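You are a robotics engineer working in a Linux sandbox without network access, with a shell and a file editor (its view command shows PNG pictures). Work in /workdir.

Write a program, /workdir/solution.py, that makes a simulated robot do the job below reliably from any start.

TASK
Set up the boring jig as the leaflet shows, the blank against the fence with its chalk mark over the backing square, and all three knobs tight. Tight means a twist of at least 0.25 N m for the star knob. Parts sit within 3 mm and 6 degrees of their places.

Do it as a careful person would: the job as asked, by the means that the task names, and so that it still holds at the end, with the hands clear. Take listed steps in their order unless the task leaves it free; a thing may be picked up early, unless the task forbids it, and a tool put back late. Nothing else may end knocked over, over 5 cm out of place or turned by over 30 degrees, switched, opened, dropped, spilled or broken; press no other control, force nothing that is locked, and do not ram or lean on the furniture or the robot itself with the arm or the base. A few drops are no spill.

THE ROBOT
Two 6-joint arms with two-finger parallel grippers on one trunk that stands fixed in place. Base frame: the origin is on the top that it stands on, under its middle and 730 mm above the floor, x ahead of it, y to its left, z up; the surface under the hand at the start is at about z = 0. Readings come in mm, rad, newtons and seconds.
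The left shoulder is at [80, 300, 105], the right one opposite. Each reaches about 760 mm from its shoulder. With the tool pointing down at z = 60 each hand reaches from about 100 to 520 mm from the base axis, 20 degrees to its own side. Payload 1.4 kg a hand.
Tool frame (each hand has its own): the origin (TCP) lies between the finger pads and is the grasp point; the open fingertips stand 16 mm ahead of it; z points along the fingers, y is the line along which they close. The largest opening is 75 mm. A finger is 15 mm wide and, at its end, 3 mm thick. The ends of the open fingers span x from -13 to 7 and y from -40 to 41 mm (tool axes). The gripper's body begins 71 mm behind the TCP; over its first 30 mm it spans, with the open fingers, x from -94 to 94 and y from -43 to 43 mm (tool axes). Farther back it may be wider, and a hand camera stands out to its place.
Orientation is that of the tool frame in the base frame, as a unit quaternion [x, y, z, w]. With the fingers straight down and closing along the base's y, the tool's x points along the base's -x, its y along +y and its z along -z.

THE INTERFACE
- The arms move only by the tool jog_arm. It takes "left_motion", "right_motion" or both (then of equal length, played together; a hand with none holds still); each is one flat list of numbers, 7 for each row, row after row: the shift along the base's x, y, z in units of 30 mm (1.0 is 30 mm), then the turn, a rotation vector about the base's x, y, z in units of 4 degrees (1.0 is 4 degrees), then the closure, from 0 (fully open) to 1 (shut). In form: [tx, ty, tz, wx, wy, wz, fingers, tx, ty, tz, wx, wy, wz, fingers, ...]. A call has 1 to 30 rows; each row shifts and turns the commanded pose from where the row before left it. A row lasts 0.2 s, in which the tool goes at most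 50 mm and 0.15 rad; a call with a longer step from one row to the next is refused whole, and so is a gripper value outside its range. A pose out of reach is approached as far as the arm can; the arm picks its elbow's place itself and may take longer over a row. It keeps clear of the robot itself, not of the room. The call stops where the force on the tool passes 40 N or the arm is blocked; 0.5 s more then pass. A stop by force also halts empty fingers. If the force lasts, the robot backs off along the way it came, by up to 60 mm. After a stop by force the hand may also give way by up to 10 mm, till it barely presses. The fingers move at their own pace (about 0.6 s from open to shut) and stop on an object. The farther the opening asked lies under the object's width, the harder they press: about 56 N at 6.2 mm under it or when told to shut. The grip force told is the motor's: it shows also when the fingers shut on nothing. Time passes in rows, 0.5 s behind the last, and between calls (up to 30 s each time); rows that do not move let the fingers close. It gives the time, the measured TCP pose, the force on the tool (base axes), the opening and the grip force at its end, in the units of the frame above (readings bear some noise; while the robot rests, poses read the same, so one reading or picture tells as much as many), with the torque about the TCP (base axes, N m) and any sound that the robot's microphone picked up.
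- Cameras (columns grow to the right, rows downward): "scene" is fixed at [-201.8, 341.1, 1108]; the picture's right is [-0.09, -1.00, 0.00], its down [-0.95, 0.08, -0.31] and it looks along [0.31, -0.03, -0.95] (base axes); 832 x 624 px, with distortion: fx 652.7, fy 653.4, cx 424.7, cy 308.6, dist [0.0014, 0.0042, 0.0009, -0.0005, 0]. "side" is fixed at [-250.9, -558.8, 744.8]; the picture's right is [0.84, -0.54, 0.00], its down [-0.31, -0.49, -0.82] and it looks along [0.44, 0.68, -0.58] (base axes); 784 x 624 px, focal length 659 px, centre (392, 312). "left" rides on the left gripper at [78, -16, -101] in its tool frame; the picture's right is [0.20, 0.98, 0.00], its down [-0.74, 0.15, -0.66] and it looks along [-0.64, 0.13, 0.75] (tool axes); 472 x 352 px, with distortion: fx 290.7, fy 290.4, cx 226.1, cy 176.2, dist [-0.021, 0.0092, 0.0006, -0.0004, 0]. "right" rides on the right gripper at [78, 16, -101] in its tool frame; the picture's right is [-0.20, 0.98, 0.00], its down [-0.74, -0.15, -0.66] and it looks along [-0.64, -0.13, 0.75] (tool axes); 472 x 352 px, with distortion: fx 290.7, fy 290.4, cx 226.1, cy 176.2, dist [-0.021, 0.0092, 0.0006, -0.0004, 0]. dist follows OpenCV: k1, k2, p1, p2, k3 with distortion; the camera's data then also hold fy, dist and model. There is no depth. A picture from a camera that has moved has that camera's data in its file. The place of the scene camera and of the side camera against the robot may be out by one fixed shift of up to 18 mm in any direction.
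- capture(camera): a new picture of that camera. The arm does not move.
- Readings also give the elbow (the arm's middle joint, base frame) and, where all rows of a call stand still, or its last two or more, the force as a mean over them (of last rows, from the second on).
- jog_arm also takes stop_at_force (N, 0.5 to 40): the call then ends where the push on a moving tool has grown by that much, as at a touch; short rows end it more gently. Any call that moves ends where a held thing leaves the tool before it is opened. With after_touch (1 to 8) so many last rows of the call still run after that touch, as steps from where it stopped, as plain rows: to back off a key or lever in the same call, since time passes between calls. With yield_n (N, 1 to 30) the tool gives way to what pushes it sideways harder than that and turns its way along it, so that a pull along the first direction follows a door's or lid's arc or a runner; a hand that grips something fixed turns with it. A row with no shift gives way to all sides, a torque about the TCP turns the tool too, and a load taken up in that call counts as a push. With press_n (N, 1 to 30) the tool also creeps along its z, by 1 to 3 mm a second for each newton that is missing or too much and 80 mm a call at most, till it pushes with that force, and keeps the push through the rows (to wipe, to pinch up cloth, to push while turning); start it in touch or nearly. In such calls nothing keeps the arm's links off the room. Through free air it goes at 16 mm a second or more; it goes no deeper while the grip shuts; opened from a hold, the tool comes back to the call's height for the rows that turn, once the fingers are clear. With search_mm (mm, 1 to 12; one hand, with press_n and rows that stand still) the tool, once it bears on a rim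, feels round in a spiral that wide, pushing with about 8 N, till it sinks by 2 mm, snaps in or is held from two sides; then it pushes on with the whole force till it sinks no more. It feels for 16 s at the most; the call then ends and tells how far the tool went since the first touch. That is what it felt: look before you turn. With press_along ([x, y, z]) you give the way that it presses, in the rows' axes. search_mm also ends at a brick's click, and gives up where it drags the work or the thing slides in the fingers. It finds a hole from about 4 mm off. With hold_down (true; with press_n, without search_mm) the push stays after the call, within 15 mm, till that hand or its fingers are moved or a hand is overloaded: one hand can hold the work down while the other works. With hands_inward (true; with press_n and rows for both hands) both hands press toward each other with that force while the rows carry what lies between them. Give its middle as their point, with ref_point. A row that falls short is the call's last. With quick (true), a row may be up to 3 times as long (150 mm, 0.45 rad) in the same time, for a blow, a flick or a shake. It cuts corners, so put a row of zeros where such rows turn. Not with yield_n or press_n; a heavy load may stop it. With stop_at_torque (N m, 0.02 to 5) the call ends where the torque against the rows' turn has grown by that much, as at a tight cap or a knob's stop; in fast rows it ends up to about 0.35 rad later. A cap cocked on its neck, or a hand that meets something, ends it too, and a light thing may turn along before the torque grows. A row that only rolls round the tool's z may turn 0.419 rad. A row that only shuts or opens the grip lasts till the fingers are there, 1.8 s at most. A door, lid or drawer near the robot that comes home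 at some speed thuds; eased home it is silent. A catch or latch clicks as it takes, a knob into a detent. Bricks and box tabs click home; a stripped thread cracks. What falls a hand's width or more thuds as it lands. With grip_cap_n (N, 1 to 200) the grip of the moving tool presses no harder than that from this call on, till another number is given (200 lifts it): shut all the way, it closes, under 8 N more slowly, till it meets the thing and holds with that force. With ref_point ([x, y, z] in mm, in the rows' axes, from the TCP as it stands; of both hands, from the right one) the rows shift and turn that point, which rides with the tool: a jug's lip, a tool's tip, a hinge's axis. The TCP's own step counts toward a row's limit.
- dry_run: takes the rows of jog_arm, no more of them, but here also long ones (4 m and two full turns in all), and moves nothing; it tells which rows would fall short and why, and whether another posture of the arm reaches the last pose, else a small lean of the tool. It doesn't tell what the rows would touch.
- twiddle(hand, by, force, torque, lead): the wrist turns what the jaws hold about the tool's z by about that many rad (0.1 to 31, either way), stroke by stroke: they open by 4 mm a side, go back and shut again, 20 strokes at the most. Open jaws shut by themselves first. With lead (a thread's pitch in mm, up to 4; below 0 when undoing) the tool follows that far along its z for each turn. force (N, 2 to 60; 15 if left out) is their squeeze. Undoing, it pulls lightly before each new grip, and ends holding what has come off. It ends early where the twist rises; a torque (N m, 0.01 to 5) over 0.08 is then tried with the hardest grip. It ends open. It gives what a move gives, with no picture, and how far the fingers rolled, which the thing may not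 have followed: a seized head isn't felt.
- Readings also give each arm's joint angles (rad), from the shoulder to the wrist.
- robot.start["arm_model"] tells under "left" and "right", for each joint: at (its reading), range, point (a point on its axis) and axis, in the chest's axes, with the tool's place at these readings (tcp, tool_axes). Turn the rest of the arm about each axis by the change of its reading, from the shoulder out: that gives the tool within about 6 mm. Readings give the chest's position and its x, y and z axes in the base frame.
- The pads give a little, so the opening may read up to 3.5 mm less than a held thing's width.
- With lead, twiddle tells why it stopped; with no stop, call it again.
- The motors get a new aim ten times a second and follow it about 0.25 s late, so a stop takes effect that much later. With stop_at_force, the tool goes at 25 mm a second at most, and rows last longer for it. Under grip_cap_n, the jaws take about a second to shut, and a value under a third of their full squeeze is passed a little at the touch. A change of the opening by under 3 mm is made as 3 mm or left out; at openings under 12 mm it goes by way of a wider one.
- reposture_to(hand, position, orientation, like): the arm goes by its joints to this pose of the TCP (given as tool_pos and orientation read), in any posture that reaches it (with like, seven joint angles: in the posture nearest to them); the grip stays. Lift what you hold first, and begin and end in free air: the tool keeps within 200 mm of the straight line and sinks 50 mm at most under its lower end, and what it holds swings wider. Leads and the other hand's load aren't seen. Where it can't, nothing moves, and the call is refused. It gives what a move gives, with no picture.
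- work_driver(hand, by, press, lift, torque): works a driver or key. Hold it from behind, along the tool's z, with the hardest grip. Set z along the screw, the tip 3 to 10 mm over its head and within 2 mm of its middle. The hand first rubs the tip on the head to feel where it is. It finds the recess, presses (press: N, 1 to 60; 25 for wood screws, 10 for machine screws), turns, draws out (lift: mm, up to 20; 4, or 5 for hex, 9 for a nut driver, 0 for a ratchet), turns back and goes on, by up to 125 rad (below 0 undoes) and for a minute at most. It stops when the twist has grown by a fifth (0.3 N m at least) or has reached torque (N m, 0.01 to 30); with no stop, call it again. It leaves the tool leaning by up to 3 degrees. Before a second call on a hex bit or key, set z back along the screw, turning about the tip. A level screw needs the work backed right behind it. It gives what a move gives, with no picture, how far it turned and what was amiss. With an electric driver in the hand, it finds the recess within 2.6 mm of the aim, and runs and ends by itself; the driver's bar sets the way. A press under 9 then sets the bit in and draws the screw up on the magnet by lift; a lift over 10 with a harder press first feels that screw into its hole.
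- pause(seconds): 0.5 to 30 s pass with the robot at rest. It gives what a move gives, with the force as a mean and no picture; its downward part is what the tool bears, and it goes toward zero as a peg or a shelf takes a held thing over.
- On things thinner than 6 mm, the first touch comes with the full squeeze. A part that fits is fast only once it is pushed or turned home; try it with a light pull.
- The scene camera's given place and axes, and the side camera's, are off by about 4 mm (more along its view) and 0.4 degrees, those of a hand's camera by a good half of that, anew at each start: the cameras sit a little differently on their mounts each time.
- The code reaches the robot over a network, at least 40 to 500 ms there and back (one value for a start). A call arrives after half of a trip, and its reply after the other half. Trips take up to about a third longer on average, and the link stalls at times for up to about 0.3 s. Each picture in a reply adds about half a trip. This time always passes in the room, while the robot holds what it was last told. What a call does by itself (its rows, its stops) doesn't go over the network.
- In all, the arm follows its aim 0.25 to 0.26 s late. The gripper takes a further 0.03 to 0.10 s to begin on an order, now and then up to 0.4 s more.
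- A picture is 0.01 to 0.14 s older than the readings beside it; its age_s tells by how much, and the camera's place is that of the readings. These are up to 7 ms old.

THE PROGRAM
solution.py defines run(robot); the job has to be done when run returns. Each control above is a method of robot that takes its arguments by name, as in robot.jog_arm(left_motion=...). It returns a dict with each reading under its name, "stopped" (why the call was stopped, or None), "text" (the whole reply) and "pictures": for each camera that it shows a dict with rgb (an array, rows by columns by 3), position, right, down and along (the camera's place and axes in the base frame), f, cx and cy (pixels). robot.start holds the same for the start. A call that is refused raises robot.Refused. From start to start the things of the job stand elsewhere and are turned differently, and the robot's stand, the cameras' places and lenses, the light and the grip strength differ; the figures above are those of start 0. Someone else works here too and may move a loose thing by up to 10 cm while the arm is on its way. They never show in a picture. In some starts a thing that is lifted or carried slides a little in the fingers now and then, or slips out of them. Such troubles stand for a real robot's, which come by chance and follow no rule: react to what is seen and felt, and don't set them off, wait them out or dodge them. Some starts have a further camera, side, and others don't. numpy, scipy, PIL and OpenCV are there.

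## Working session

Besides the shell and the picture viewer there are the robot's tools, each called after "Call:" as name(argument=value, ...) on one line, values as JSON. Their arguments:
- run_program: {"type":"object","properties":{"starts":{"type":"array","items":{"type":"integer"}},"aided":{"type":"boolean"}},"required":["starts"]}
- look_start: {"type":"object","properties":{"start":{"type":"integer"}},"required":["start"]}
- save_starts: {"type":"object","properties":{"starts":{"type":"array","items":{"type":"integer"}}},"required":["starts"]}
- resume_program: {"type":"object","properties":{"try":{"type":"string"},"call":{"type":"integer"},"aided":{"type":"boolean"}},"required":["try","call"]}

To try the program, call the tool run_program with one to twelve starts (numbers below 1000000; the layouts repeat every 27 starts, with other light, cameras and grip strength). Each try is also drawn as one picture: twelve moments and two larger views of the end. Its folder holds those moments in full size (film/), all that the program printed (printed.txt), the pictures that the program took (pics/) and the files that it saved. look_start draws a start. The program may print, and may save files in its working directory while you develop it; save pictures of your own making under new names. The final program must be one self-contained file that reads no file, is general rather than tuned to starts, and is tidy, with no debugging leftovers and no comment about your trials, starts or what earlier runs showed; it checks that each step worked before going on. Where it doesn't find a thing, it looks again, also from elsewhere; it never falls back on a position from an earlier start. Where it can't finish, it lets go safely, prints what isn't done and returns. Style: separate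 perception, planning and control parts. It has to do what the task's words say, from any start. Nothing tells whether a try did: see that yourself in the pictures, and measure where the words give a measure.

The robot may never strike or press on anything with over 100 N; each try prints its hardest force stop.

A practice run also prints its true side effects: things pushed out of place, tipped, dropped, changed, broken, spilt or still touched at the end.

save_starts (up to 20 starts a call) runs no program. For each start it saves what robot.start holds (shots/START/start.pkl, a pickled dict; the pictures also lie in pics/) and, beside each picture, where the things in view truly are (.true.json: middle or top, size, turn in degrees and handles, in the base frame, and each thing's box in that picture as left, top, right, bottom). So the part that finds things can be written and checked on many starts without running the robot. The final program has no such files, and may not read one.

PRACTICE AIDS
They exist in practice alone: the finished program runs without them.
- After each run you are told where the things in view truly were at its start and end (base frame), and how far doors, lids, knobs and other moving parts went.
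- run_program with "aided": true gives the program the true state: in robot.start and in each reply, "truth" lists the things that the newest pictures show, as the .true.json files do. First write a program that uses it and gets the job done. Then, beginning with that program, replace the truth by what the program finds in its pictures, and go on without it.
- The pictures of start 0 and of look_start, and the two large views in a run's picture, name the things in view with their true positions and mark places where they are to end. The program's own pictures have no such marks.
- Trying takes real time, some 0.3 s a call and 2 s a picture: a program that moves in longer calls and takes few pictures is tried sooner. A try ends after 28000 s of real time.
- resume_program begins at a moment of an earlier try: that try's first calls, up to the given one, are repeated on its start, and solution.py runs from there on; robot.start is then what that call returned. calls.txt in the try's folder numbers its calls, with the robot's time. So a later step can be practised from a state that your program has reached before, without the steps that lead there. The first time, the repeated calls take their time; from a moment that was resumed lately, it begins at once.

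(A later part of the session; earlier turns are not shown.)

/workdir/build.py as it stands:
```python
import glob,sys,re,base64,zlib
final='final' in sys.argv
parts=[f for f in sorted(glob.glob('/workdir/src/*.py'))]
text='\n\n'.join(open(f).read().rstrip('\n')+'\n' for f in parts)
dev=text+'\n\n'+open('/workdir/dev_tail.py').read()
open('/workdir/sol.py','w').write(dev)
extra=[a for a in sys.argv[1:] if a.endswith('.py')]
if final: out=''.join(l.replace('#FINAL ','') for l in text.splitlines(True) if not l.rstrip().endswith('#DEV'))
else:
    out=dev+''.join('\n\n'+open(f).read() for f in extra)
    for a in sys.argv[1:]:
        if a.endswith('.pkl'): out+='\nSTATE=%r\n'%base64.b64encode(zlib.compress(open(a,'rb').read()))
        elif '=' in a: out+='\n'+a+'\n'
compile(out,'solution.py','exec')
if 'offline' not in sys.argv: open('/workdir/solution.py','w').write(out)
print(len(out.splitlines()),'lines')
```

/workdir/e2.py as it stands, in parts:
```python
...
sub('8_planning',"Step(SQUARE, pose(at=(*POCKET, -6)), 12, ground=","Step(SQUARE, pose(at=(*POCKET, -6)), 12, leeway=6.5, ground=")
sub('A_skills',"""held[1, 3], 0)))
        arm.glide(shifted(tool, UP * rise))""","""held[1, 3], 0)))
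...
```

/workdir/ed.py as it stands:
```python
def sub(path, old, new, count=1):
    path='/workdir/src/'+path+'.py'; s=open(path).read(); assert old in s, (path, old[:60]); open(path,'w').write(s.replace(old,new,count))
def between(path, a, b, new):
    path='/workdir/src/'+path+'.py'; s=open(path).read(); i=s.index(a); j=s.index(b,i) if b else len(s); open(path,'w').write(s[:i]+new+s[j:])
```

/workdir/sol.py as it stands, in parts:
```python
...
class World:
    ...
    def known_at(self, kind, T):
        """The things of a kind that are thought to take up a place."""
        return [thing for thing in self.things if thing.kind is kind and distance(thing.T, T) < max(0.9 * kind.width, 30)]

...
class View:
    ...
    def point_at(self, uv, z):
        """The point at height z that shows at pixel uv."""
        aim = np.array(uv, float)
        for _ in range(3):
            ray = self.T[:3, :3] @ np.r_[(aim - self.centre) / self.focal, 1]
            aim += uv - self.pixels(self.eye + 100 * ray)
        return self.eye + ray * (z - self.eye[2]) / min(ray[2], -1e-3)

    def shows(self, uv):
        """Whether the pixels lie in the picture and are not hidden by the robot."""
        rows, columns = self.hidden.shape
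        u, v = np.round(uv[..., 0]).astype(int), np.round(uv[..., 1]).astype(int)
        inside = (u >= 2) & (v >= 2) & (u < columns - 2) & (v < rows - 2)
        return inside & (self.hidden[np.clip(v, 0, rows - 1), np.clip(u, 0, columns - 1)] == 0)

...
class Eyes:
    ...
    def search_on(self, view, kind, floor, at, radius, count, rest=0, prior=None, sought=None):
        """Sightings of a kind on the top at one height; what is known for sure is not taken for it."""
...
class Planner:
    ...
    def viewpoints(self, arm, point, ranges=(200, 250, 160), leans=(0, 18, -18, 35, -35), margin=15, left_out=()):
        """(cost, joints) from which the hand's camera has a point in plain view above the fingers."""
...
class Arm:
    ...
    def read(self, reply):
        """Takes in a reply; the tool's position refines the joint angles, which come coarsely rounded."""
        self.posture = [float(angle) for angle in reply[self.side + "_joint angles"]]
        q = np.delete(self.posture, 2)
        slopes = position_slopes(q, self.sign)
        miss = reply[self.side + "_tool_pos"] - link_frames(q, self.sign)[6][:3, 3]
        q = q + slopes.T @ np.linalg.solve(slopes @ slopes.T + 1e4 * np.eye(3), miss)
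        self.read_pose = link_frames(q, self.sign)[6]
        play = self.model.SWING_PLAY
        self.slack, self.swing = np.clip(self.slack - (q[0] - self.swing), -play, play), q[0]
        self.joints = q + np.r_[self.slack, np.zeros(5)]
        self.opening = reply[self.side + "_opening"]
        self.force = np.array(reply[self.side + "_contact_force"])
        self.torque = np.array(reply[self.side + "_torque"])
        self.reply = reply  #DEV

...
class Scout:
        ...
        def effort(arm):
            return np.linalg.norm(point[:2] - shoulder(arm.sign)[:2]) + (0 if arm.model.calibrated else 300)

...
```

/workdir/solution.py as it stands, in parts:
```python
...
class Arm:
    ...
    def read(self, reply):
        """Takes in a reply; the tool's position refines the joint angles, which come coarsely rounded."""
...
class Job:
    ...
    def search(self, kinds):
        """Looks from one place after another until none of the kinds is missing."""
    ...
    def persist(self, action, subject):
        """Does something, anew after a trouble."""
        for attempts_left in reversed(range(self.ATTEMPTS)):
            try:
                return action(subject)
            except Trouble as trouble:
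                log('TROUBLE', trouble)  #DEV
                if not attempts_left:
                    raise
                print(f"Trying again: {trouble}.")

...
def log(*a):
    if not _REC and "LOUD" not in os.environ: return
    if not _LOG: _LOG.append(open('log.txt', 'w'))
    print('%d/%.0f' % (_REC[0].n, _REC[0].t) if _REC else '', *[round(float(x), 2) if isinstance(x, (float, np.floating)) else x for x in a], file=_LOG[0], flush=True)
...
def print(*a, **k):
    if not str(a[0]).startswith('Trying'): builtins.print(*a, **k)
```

```bash
cd /workdir; cat src/5_search.py; sed -n 1,182p src/4_vision.py
```

```text
# ======================================================================================
# Perception: finding things
# ======================================================================================

def log_colour(tone):
    """Warmth (red over blue), tint (both over green) and lightness of square-root encoded pixels, as logs."""
    red, green, blue = np.moveaxis(np.log(tone ** 2 * 255 + 4), -1, 0)
    return np.stack([red - blue, red + blue - 2 * green, green], -1)


def colour_odds(colours, colour, gloss=0.22):
    """How well bench-relative colours agree with one colour; shade makes a surface darker and warmer."""
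    warmth, tint, light = np.moveaxis(colours - colour, -1, 0)
    shade = np.maximum(-light, 0)
    spread = (((warmth - 0.12 * shade) / (0.055 + 0.15 * abs(colour[0]) + 0.04 * shade)) ** 2
              + (tint / (0.03 + 0.2 * abs(colour[1]))) ** 2 + (light / np.where(light < 0, 0.4, gloss)) ** 2)
    return (1 + spread / 8) ** -4


def likeness(colours, kind):
    """From 0 to 1: how sure it is that bench-relative colours belong to the kind."""
    odds = colour_odds(colours, kind.colour, 0.7 if kind is WASHER else 0.22)
    return odds / (odds + colour_odds(colours, (0, 0, 0)) + 0.06)


def bench_colour(view, covered):
    """The colour of the bench top where the given solids leave it bare, or None if too little of it shows."""
    grid = np.stack(np.meshgrid(np.arange(0, 500, 8.), np.arange(-800, 800, 8.), [0.]), -1).reshape(-1, 3)
    grid = grid[view.shows(view.pixels(grid)) & (view.depth(grid) > 50)]
    for solid in covered:
        grid = grid[~solid.hides(view.eye, grid, skin=-8)]
    if len(grid) < 150:
        return None
    colours = log_colour(sample(cv2.blur(view.tone, (5, 5)), view.pixels(grid)[:, None])[:, 0])
    middle = np.median(colours, axis=0)
    for width in (0.14, 0.07, 0.04):
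        near = np.linalg.norm((colours - middle) * (1, 1, 0.1), axis=1) < width
        middle = np.median(colours[near], axis=0) if near.any() else middle
    return middle


class Overhead:
    """A part of a picture redrawn on a level plane, where a thing's top keeps its shape wherever it lies."""

    def __init__(self, view, centre, extent, z, cell):
        self.view, self.z, self.cell = view, z, cell
        counts = np.ceil(np.broadcast_to(extent, 2) / cell).astype(int)
        self.corner = np.asarray(centre[:2]) - counts * cell
        xs, ys = (self.corner[k] + cell * np.arange(2 * counts[k] + 1) for k in (0, 1))
        points = np.stack(np.meshgrid(xs, ys, [z]), -1)[:, :, 0]
        uv = view.pixels(points)
        blur = 0.4 * cell * view.scale(np.r_[centre[:2], z])
        self.shown = view.shows(uv) & (view.depth(points) > 20)
        self.tone = sample(cv2.GaussianBlur(view.tone, (0, 0), blur) if blur > 0.6 else view.tone, uv)

    def cells(self, points):
        """Where the sight lines to the points cross the plane, in cells."""
        rays = points - self.view.eye
        crossing = self.view.eye[:2] + rays[:, :2] * (self.z - self.view.eye[2]) / np.minimum(rays[:, 2:], -5)
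        return (crossing - self.corner) / self.cell

    def cover(self, solids):
        """A mask of the cells in which the solids show."""
        mask = np.zeros(self.shown.shape, np.uint8)
        for solid in solids:
            outline = np.round(np.clip(self.cells(solid.corners), -2000, 2000) * 8).astype(np.int32)
            cv2.fillConvexPoly(mask, cv2.convexHull(outline), 1, shift=3)
        return mask

    def features(self, kind, others):
        """Three layers: likeness to the kind's colour, and the direction of edges as a doubled angle."""
        gx, gy = cv2.Sobel(self.tone, -1, 1, 0) / 4, cv2.Sobel(self.tone, -1, 0, 1) / 4
        energy = (gx * gx + gy * gy).sum(2) + 0.04 ** 2
        alike = likeness(log_colour(self.tone) - self.view.bench_colour, kind)
        layers = np.dstack([alike, (gx * gx - gy * gy).sum(2) / energy, 2 * (gx * gy).sum(2) / energy])
        layers[~self.shown] = (0.2, 0, 0)
        layers[cv2.dilate(self.cover(others), np.ones((3, 3), np.uint8)) > 0] = 0
        return cv2.GaussianBlur(layers.astype(np.float32), (0, 0), 0.7)

    def template(self, shape, T):
        """What the shape at T should give in the feature layers, and the cell of the template's corner."""
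        spread = self.cells(apply(T, shape.corners))
        low = np.floor(spread.min(0)).astype(int) - 5
        size = np.ceil(spread.max(0)).astype(int) + 6 - low
        inside = np.zeros(size[::-1], np.uint8)
        for solid in shape.solids:
            outline = np.round((self.cells(apply(T, solid.corners)) - low) * 8).astype(np.int32)
            cv2.fillConvexPoly(inside, cv2.convexHull(outline), 1, shift=3)
        core = cv2.erode(inside, np.ones((3, 3), np.uint8))
        ring = cv2.dilate(inside, np.ones((7, 7), np.uint8)) - inside
        layers = np.zeros((*inside.shape, 3), np.float32)
        layers[..., 0] = core / max(core.sum(), 1) - ring / ring.sum()
        eye = apply(inverse(T), self.view.eye)
        edges = shape.edges(eye)[::max(1, int(self.cell / 1.5))]
        for solid in shape.solids:
            edges = edges[~solid.hides(eye, edges[:, :3])]
        at = self.cells(apply(T, edges[:, :3]))
        dx, dy = unit(self.cells(apply(T, edges[:, :3] + 0.2 * edges[:, 3:])) - at).T
        u, v = np.round(at - low).astype(int).T
        np.add.at(layers[..., 1:], (v, u), np.c_[dy * dy - dx * dx, -2 * dx * dy] / len(edges))
        return layers, low


def search_cell(kind):
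    """The cell size of an overhead picture that suits the kind."""
    length, width = np.sort(np.ptp(kind.shape.corners, axis=0))[:0:-1]
    return float(np.clip(np.sqrt(length * width) / 22, 1.3, 8))


def resting_poses(kind, rest, at, floor=0., yaws=None):
    """The poses of a kind in one of its rests at a place, in steps of yaw that a search can tell apart."""
    R, height = rest
    upright = abs(R[2, 2]) > 0.99
    step = min(1.6 * search_cell(kind) / kind.shape.radius, 20 * DEG)
    if upright and not kind.folds:
        yaws = [0.]
    elif yaws is None:
        span = 2 * np.pi / (kind.folds if upright else 1)
        yaws = np.linspace(0, span, int(span / step) + 1, endpoint=False)
    else:
        yaws = np.linspace(*yaws, int((yaws[1] - yaws[0]) / step) + 2)
    spins = [0.] if upright or kind.folds < 6 else [0., np.pi / kind.folds]
    return [pose(rot_z(yaw) @ R @ rot_z(spin), (*at[:2], floor + height)) for yaw in yaws for spin in spins]


def best_matches(view, kind, poses, radius, count=1, others=(), by_colour=1.):
    """Slides each of the poses by up to the radius and gives the best (score, pose) pairs, apart from each other."""
    shape, first, cell = kind.shape, poses[0], search_cell(kind)
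    top = apply(first, shape.corners)[:, 2].max()
    z = top if abs(first[2, 2]) > 0.99 and kind is not BASE else first[2, 3]
    slide = np.ceil(np.broadcast_to(radius, 2) / cell).astype(int)
    slant = np.linalg.norm(first[:2, 3] - view.eye[:2]) / max(view.eye[2] - top, 30)
    border = shape.radius + min(1.5 * top * slant, 2 * shape.radius) + 8 * cell
    plane = Overhead(view, first[:3, 3], slide * cell + border, z, cell)
    features = plane.features(kind, others) * np.float32([by_colour, 1, 1])
    maps = np.zeros((len(poses), *(2 * slide[::-1] + 1)), np.float32)
    for i, T in enumerate(poses):
        if np.abs(plane.cells(apply(T, shape.corners)) - plane.cells(T[None, :3, 3])).max() < border / cell - 7:
            template, low = plane.template(shape, T)
            (u0, v0), (u1, v1) = low - slide, low + slide + template.shape[1::-1]
            if min(u0, v0) >= 0 and u1 <= features.shape[1] and v1 <= features.shape[0]:
                maps[i] = cv2.matchTemplate(features[v0:v1, u0:u1], template, cv2.TM_CCORR)
    which, scores = maps.argmax(0), maps.max(0)
    found = []
    for _ in range(count):
        v, u = np.unravel_index(scores.argmax(), scores.shape)
        found.append((float(scores[v, u]), shifted(poses[which[v, u]], np.r_[((u, v) - slide) * cell, 0])))
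        cv2.circle(scores, (int(u), int(v)), int(0.8 * shape.radius / cell), -1., -1)
    return found


def colour_contrast(view, kind, T, others=()):
    """How much more the shape's area has the kind's colour than its surroundings; the share and pixels of it in view."""
    inside, covered = np.zeros_like(view.hidden), np.zeros_like(view.hidden)
    for solid in kind.shape.solids:
        view.paint(inside, apply(T, solid.corners))
    for solid in others:
        view.paint(covered, solid.corners)
    area = cv2.contourArea(cv2.convexHull(view.pixels(apply(T, kind.shape.corners)).astype(np.float32)))
    width = int(np.clip(np.sqrt(area) / 8, 2, 8))
    ring = cv2.dilate(inside, np.ones((2 * width + 1,) * 2, np.uint8)) > cv2.dilate(inside, np.ones((3, 3), np.uint8))
    open_ = (view.hidden == 0) & (covered == 0)
    inside = (inside > 0) & open_
    if inside.sum() < 10:
        return 0., 0., 0
    means = [likeness(log_colour(view.tone[part]) - view.bench_colour, kind).sum() / max(part.sum(), 1)
             for part in (inside, ring & open_)]
    return means[0] - 0.7 * means[1], min(inside.sum() / area, 1.), inside.sum()


@dataclass
class Sighting:
    """A thing as one picture shows it; merit runs from 0 (not there) to about 1."""
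    T: np.ndarray
    merit: float
    support: float
    contrast: float
    share: float


def confirm(view, kind, T, prior, others=()):
    """Fits the kind near T and rates how well the picture bears it out."""
    reach = np.clip(2 * search_cell(kind) * view.scale(T[:3, 3]), 3, 8)
    fit = fit_shape([view], kind.shape, T, prior, others, (reach, 0.7 * reach, 2.5, 2, 2))
    contrast, share, area = colour_contrast(view, kind, fit.T, others)
    merit = fit.support / 0.7 * np.clip(contrast / 0.55, 0, 1.2) * min(1, 0.3 + 1.4 * max(share, area / 12000))
    return Sighting(fit.T, merit, fit.support, contrast, share)


def slid_lengthwise(view, kind, T, expected, others=()):
    """Slides a long thing along itself to where most of its edges show, which its long sides alone leave open."""
    def evidence(option):
        _, uv, normals = visible_edges(view, kind.shape, option, others, 1)
        offsets, contrast = nearest_edges(view, uv, normals, 2) if len(uv) else np.zeros((2, 0))
        return (edge_trust(contrast) / (1 + (offsets / 1.2) ** 2) ** 2 - 0.35).sum() - 0.03 * distance(option, expected)

    flips = [T, T @ pose(rot_z(np.pi))] if kind.folds == 1 else [T]
    reach = 0.9 * kind.shape.radius
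    return max((flip @ pose(at=(shift, 0, 0)) for flip in flips for shift in np.arange(-reach, reach, 1.5)), key=evidence)
# ======================================================================================
# Perception: pictures and shape fitting
# ======================================================================================

def camera_pose(picture):
    """The camera's pose as the robot reports it."""
    axes = np.array([picture["right"], picture["down"], picture["along"]]).T
    return pose(Rotation.from_matrix(axes).as_matrix(), picture["position"])


class View:
    """A picture with its camera's pose and a mask of what the robot hides in it."""

    def __init__(self, picture, T):
        self.rgb = picture["rgb"]
        self.focal = np.array([picture["f"], picture.get("fy", picture["f"])])
        self.centre = np.array([picture["cx"], picture["cy"]])
        self.lens = picture.get("dist", np.zeros(5))
        self.T = T
        self.tone = cv2.GaussianBlur(np.sqrt(self.rgb.astype(np.float32) / 255), (0, 0), 0.7)
        self.hidden = np.zeros(self.rgb.shape[:2], np.uint8)
        self.bench_colour = np.zeros(3)

    @property
    def eye(self):
        return self.T[:3, 3]

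    def depth(self, points):
        return (points - self.eye) @ self.T[:3, 2]

    def scale(self, point):
        """Pixels per mm at a point."""
        return self.focal[0] / max(self.depth(point), 20)

    def pixels(self, points):
        local = (points - self.eye) @ self.T[:3, :3]
        x, y = np.moveaxis(local[..., :2] / np.maximum(local[..., 2:], 1), -1, 0)
        x, y = np.clip(x, -4, 4), np.clip(y, -4, 4)
        k1, k2, p1, p2 = self.lens[:4]
        r2 = np.minimum(x * x + y * y, 2)
        radial = 1 + k1 * r2 + k2 * r2 * r2
        bent = np.stack([x * radial + 2 * p1 * x * y + p2 * (r2 + 2 * x * x),
                         y * radial + p1 * (r2 + 2 * y * y) + 2 * p2 * x * y], -1)
        return bent * self.focal + self.centre

    def point_at(self, uv, z):
        """The point at height z that shows at pixel uv."""
        aim = np.array(uv, float)
        for _ in range(3):
            ray = self.T[:3, :3] @ np.r_[(aim - self.centre) / self.focal, 1]
            aim += uv - self.pixels(self.eye + 100 * ray)
        return self.eye + ray * (z - self.eye[2]) / min(ray[2], -1e-3)

    def shows(self, uv):
        """Whether the pixels lie in the picture and are not hidden by the robot."""
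        rows, columns = self.hidden.shape
        u, v = np.round(uv[..., 0]).astype(int), np.round(uv[..., 1]).astype(int)
        inside = (u >= 2) & (v >= 2) & (u < columns - 2) & (v < rows - 2)
        return inside & (self.hidden[np.clip(v, 0, rows - 1), np.clip(u, 0, columns - 1)] == 0)

    def paint(self, image, points, grow=0):
        """Marks what lies before the camera of a convex set of points in an image, grown by some pixels."""
        ahead = self.depth(points) - 25
        front, back = points[ahead > 0, None], points[ahead <= 0]
        share = ahead[ahead > 0, None] / (ahead[ahead > 0, None] - ahead[ahead <= 0])
        points = np.vstack([front[:, 0], (front + share[..., None] * (back - front)).reshape(-1, 3)])
        if len(points) > 2:
            hull = cv2.convexHull(np.round(self.pixels(points) * 8).astype(np.int32))
            cv2.fillConvexPoly(image, hull, 1, shift=3)
            if grow >= 1:
                cv2.polylines(image, [hull], True, 1, 2 * round(grow), shift=3)

    def hide_solids(self, solids, margin):
        for solid in solids:
            self.paint(self.hidden, solid.corners, margin * self.scale(solid.corners.mean(0)))

    def hide_balls(self, spheres, margin):
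        for *centre, radius in spheres:
            centre = np.array(centre)
            if self.depth(centre) > radius + 20:
                u, v = self.pixels(centre)
                cv2.circle(self.hidden, (round(u), round(v)), round((radius + margin) * self.scale(centre)), 1, -1)

    def without(self, things, others=()):
        """A copy in which the edges of known things are hidden too, so that they cannot be taken for another's."""
        view = copy.copy(self)
        marks = np.zeros_like(self.hidden)
        for thing in things:
            u, v = np.round(visible_edges(self, thing.kind.shape, thing.T, others, 1)[1]).astype(int).T
            marks[v, u] = 1
        view.hidden = self.hidden | cv2.dilate(marks, np.ones((4, 4), np.uint8))
        return view


def sample(image, uv):
    uv = uv.astype(np.float32)
    return cv2.remap(image, uv[..., 0], uv[..., 1], cv2.INTER_LINEAR, borderMode=cv2.BORDER_REPLICATE)


def visible_edges(view, shape, T, others=(), spacing=3.0):
    """The shape's edge samples that the view shows: points in the shape, pixels and pixel normals."""
    eye = apply(inverse(T), view.eye)
    edges = shape.edges(eye)
    edges = edges[::max(1, round(spacing / (1.5 * view.scale(T[:3, 3]))))]
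    points = apply(T, edges[:, :3])
    uv = view.pixels(points)
    keep = view.shows(uv) & (view.depth(points) > 20)
    edges, points, uv = edges[keep], points[keep], uv[keep]
    keep = np.ones(len(edges), bool)
    for solid in shape.solids:
        keep &= ~solid.hides(eye, edges[:, :3])
    for solid in others:
        keep &= ~solid.hides(view.eye, points)
    edges, points, uv = edges[keep], points[keep], uv[keep]
    along = unit(view.pixels(points + 0.2 * edges[:, 3:] @ T[:3, :3].T) - uv)
    return edges[:, :3], uv, np.c_[along[:, 1], -along[:, 0]]


def nearest_edges(view, uv, normals, reach):
    """For each sample: how far along its normal the picture's likeliest edge lies, and its contrast."""
    offsets = np.arange(-reach - 1, reach + 1.01, 0.5)
    line = uv[:, None] + offsets[:, None] * normals[:, None]
    across = np.c_[-normals[:, 1], normals[:, 0]][:, None]
    profile = sum(sample(view.tone, line + side * across) for side in (-1.2, 0, 1.2)) / 3
    slope = np.linalg.norm(profile[:, 2:] - profile[:, :-2], axis=2)
    inner, offsets = slope[:, 1:-1], offsets[2:-2]
    peaks = (inner >= slope[:, 2:]) & (inner > slope[:, :-2]) & view.shows(line[:, 2:-2])
    merit = peaks * inner * np.exp(-0.5 * (offsets / (0.7 * reach)) ** 2)
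    best, rows = merit.argmax(1), np.arange(len(uv))
    before, peak, after = (slope[rows, best + k] for k in range(3))
    fine = 0.25 * (before - after) / np.minimum(before - 2 * peak + after, -1e-6)
    return offsets[best] + np.clip(fine, -0.5, 0.5), np.where(merit.max(1) > 0, peak, 0)


def edge_trust(contrast):
    return contrast ** 2 / (contrast ** 2 + 0.02 ** 2)


@dataclass
class Fit:
    """A fitted pose, the share of its edges that the pictures bear out, and the pictures' information on it."""
    T: np.ndarray
    support: float = 0.
    count: int = 0
    information: np.ndarray = field(default_factory=lambda: np.zeros((6, 6)))


def belief(turns, shifts, axes=np.eye(3)):
    """The information matrix of a pose known to so many degrees and mm about and along the given axes."""
    frame = np.kron(np.eye(2), axes)
    return frame @ np.diag(np.r_[np.multiply(turns, DEG), shifts] ** -2.) @ frame.T


def fit_shape(views, shape, T, prior, others=(), reaches=(6, 4, 3, 2, 2), expected=None):
    """Moves the shape from T until its edges lie on those of the pictures; the prior holds it near expected."""
    expected = T if expected is None else expected
    for reach in reaches:
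        matches = []
        for view in views:
            points, uv, normals = visible_edges(view, shape, T, others)
            if len(points):
                offsets, contrast = nearest_edges(view, uv, normals, reach)
                matches.append((view, points, uv + offsets[:, None] * normals, normals, edge_trust(contrast)))
        if not matches:
            return Fit(T)
        for _ in range(3):
            slopes, misses, weights = [], [], []
            for view, points, targets, normals, trust in matches:
                world = apply(T, points)
                local = (world - view.eye) @ view.T[:3, :3]
                gain = normals * view.focal / local[:, 2:]
                pull = np.c_[gain, -(gain * local[:, :2]).sum(1) / local[:, 2]] @ view.T[:3, :3].T
                miss = ((targets - view.pixels(world)) * normals).sum(1)
                slopes.append(np.hstack([np.cross(world - T[:3, 3], pull), pull]))
                misses.append(miss)
                weights.append(trust / (1 + (miss / (0.35 * reach)) ** 2) ** 2)
            slopes, misses, weights = np.vstack(slopes), np.concatenate(misses), np.concatenate(weights)
            worth = 4 * weights * min(1, 60 / len(weights))  # neighbouring samples share their errors
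            information = slopes.T @ (slopes * worth[:, None])
            pull = slopes.T @ (worth * misses) - prior @ difference(T, expected)
            T = nudged(T, np.linalg.solve(information + prior, pull))
    return Fit(T, weights.mean(), len(weights), information)
```

```bash
cd /workdir; python3 - <<'E'
from ed import *
sub('B_job', '''            except Trouble as trouble:
                log('TROUBLE', trouble)  #DEV
''', '''            except (Trouble, ValueError, cv2.error) as trouble:  # the last two come of fits to an unfit picture
                log('TROUBLE', trouble, '' if isinstance(trouble, Trouble) else 'CRASH ' + __import__('traceback').format_exc())  #DEV
''')
sub('B_job', '''    except Trouble as trouble:
        print(f"Stopped''', '''    except Exception as trouble:
        log('STOPPED', __import__('traceback').format_exc())  #DEV
        print(f"Stopped''')
E
python3 build.py final && python3 - <<'E'
import ast,sys,builtins,re
src=open('/workdir/solution.py').read()
t=ast.parse(src)
# crude undefined/unused-name check
defined=set(dir(builtins))
for n in ast.walk(t):
    if isinstance(n,(ast.FunctionDef,ast.ClassDef)): defined.add(n.name)
    elif isinstance(n,ast.Name) and isinstance(n.ctx,ast.Store): defined.add(n.id)
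    elif isinstance(n,ast.arg): defined.add(n.arg)
    elif isinstance(n,ast.alias): defined.add((n.asname or n.name).split('.')[0])
    elif isinstance(n,ast.ExceptHandler) and n.name: defined.add(n.name)
used={n.id for n in ast.walk(t) if isinstance(n,ast.Name) and isinstance(n.ctx,ast.Load)}
attrs={n.attr for n in ast.walk(t) if isinstance(n,ast.Attribute) and isinstance(n.ctx,ast.Load)}
print('undefined',used-defined)
print('unused',sorted(defined-set(dir(builtins))-used-attrs))
stored={n.attr for n in ast.walk(t) if isinstance(n,ast.Attribute) and isinstance(n.ctx,ast.Store)}
print('unused attrs',stored-attrs)
print('long',[(i+1,len(l)) for i,l in enumerate(src.splitlines()) if len(l)>125])
print([l for l in src.splitlines() if re.search(r'DEV|FINAL|\blog\(|snap\(|keep\(|checkpoint',l)])
E
```

```text
2763 lines
undefined set()
unused ['_', '__init__', '__post_init__', 'point_at', 'run']
unused attrs {'force'}
long [(1261, 127), (2194, 126), (2207, 128)]
['    red, green, blue = np.moveaxis(np.log(tone ** 2 * 255 + 4), -1, 0)']
```

```bash
cd /workdir; grep -n "point_at" src/*.py dev_tail.py | head; sed -n '1261p;2194p;2207p' solution.py; cat > lint.py <<'E'
import ast,sys,builtins,re
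src=open('/workdir/solution.py').read()
t=ast.parse(src)
defined=set(dir(builtins))
for n in ast.walk(t):
    if isinstance(n,(ast.FunctionDef,ast.ClassDef)): defined.add(n.name)
    elif isinstance(n,ast.Name) and isinstance(n.ctx,ast.Store): defined.add(n.id)
    elif isinstance(n,ast.arg): defined.add(n.arg)
    elif isinstance(n,ast.alias): defined.add((n.asname or n.name).split('.')[0])
    elif isinstance(n,ast.ExceptHandler) and n.name: defined.add(n.name)
used={n.id for n in ast.walk(t) if isinstance(n,ast.Name) and isinstance(n.ctx,ast.Load)}
attrs={n.attr for n in ast.walk(t) if isinstance(n,ast.Attribute) and isinstance(n.ctx,ast.Load)}
print('undefined',used-defined)
print('unused',sorted(defined-set(dir(builtins))-used-attrs-{'_','__init__','__post_init__','run'}))
stored={n.attr for n in ast.walk(t) if isinstance(n,ast.Attribute) and isinstance(n.ctx,ast.Store)}
print('unused attrs',stored-attrs)
print('long',[(i+1,len(l)) for i,l in enumerate(src.splitlines()) if len(l)>125])
print([l for l in src.splitlines() if re.search(r'DEV|FINAL|(?<!np\.)\blog\(|snap\(|keep\(|checkpoint',l)])
E
```

```text
src/4_vision.py:46:    def point_at(self, uv, z):
                found += [seen for seen in self.search_on(view, kind, floor, at, radius, 1 + (radius > 40), rest, prior, thing)
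            if arm.load is None and effort(arm) < 700 and next(self.planner.viewpoints(arm, point, left_out=[subject]), None):
        """Looks closely at a loose thing; if no hand's camera gets a view of it, that is left to the hand that comes for it."""
```

```bash
cd /workdir; python3 - <<'E'
from ed import *
between('4_vision','    def point_at(self, uv, z):','    def shows(self, uv):','')
sub('9_arm','''self.force = np.array(reply[self.side + "_contact_force"])''','''self.force = np.array(reply[self.side + "_contact_force"])  #DEV''')
sub('7_eyes','''                found += [seen for seen in self.search_on(view, kind, floor, at, radius, 1 + (radius > 40), rest, prior, thing)
                          if set(self.world.known_at(kind, seen.T)) <= {thing}]''','''                sightings = self.search_on(view, kind, floor, at, radius, 1 + (radius > 40), rest, prior, thing)
                found += [seen for seen in sightings if set(self.world.known_at(kind, seen.T)) <= {thing}]''')
sub('A_skills','''            if arm.load is None and effort(arm) < 700 and next(self.planner.viewpoints(arm, point, left_out=[subject]), None):''','''            near = arm.load is None and effort(arm) < 700
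            if near and next(self.planner.viewpoints(arm, point, left_out=[subject]), None):''')
sub('A_skills','''"""Looks closely at a loose thing; if no hand's camera gets a view of it, that is left to the hand that comes for it."""''','''"""Looks closely at a loose thing; if no camera gets a view of it, that is left to the hand that comes for it."""''')
E
python3 build.py final && python3 lint.py; cp -r src src_034
```

```text
2755 lines
undefined set()
unused []
unused attrs set()
long []
[]
```

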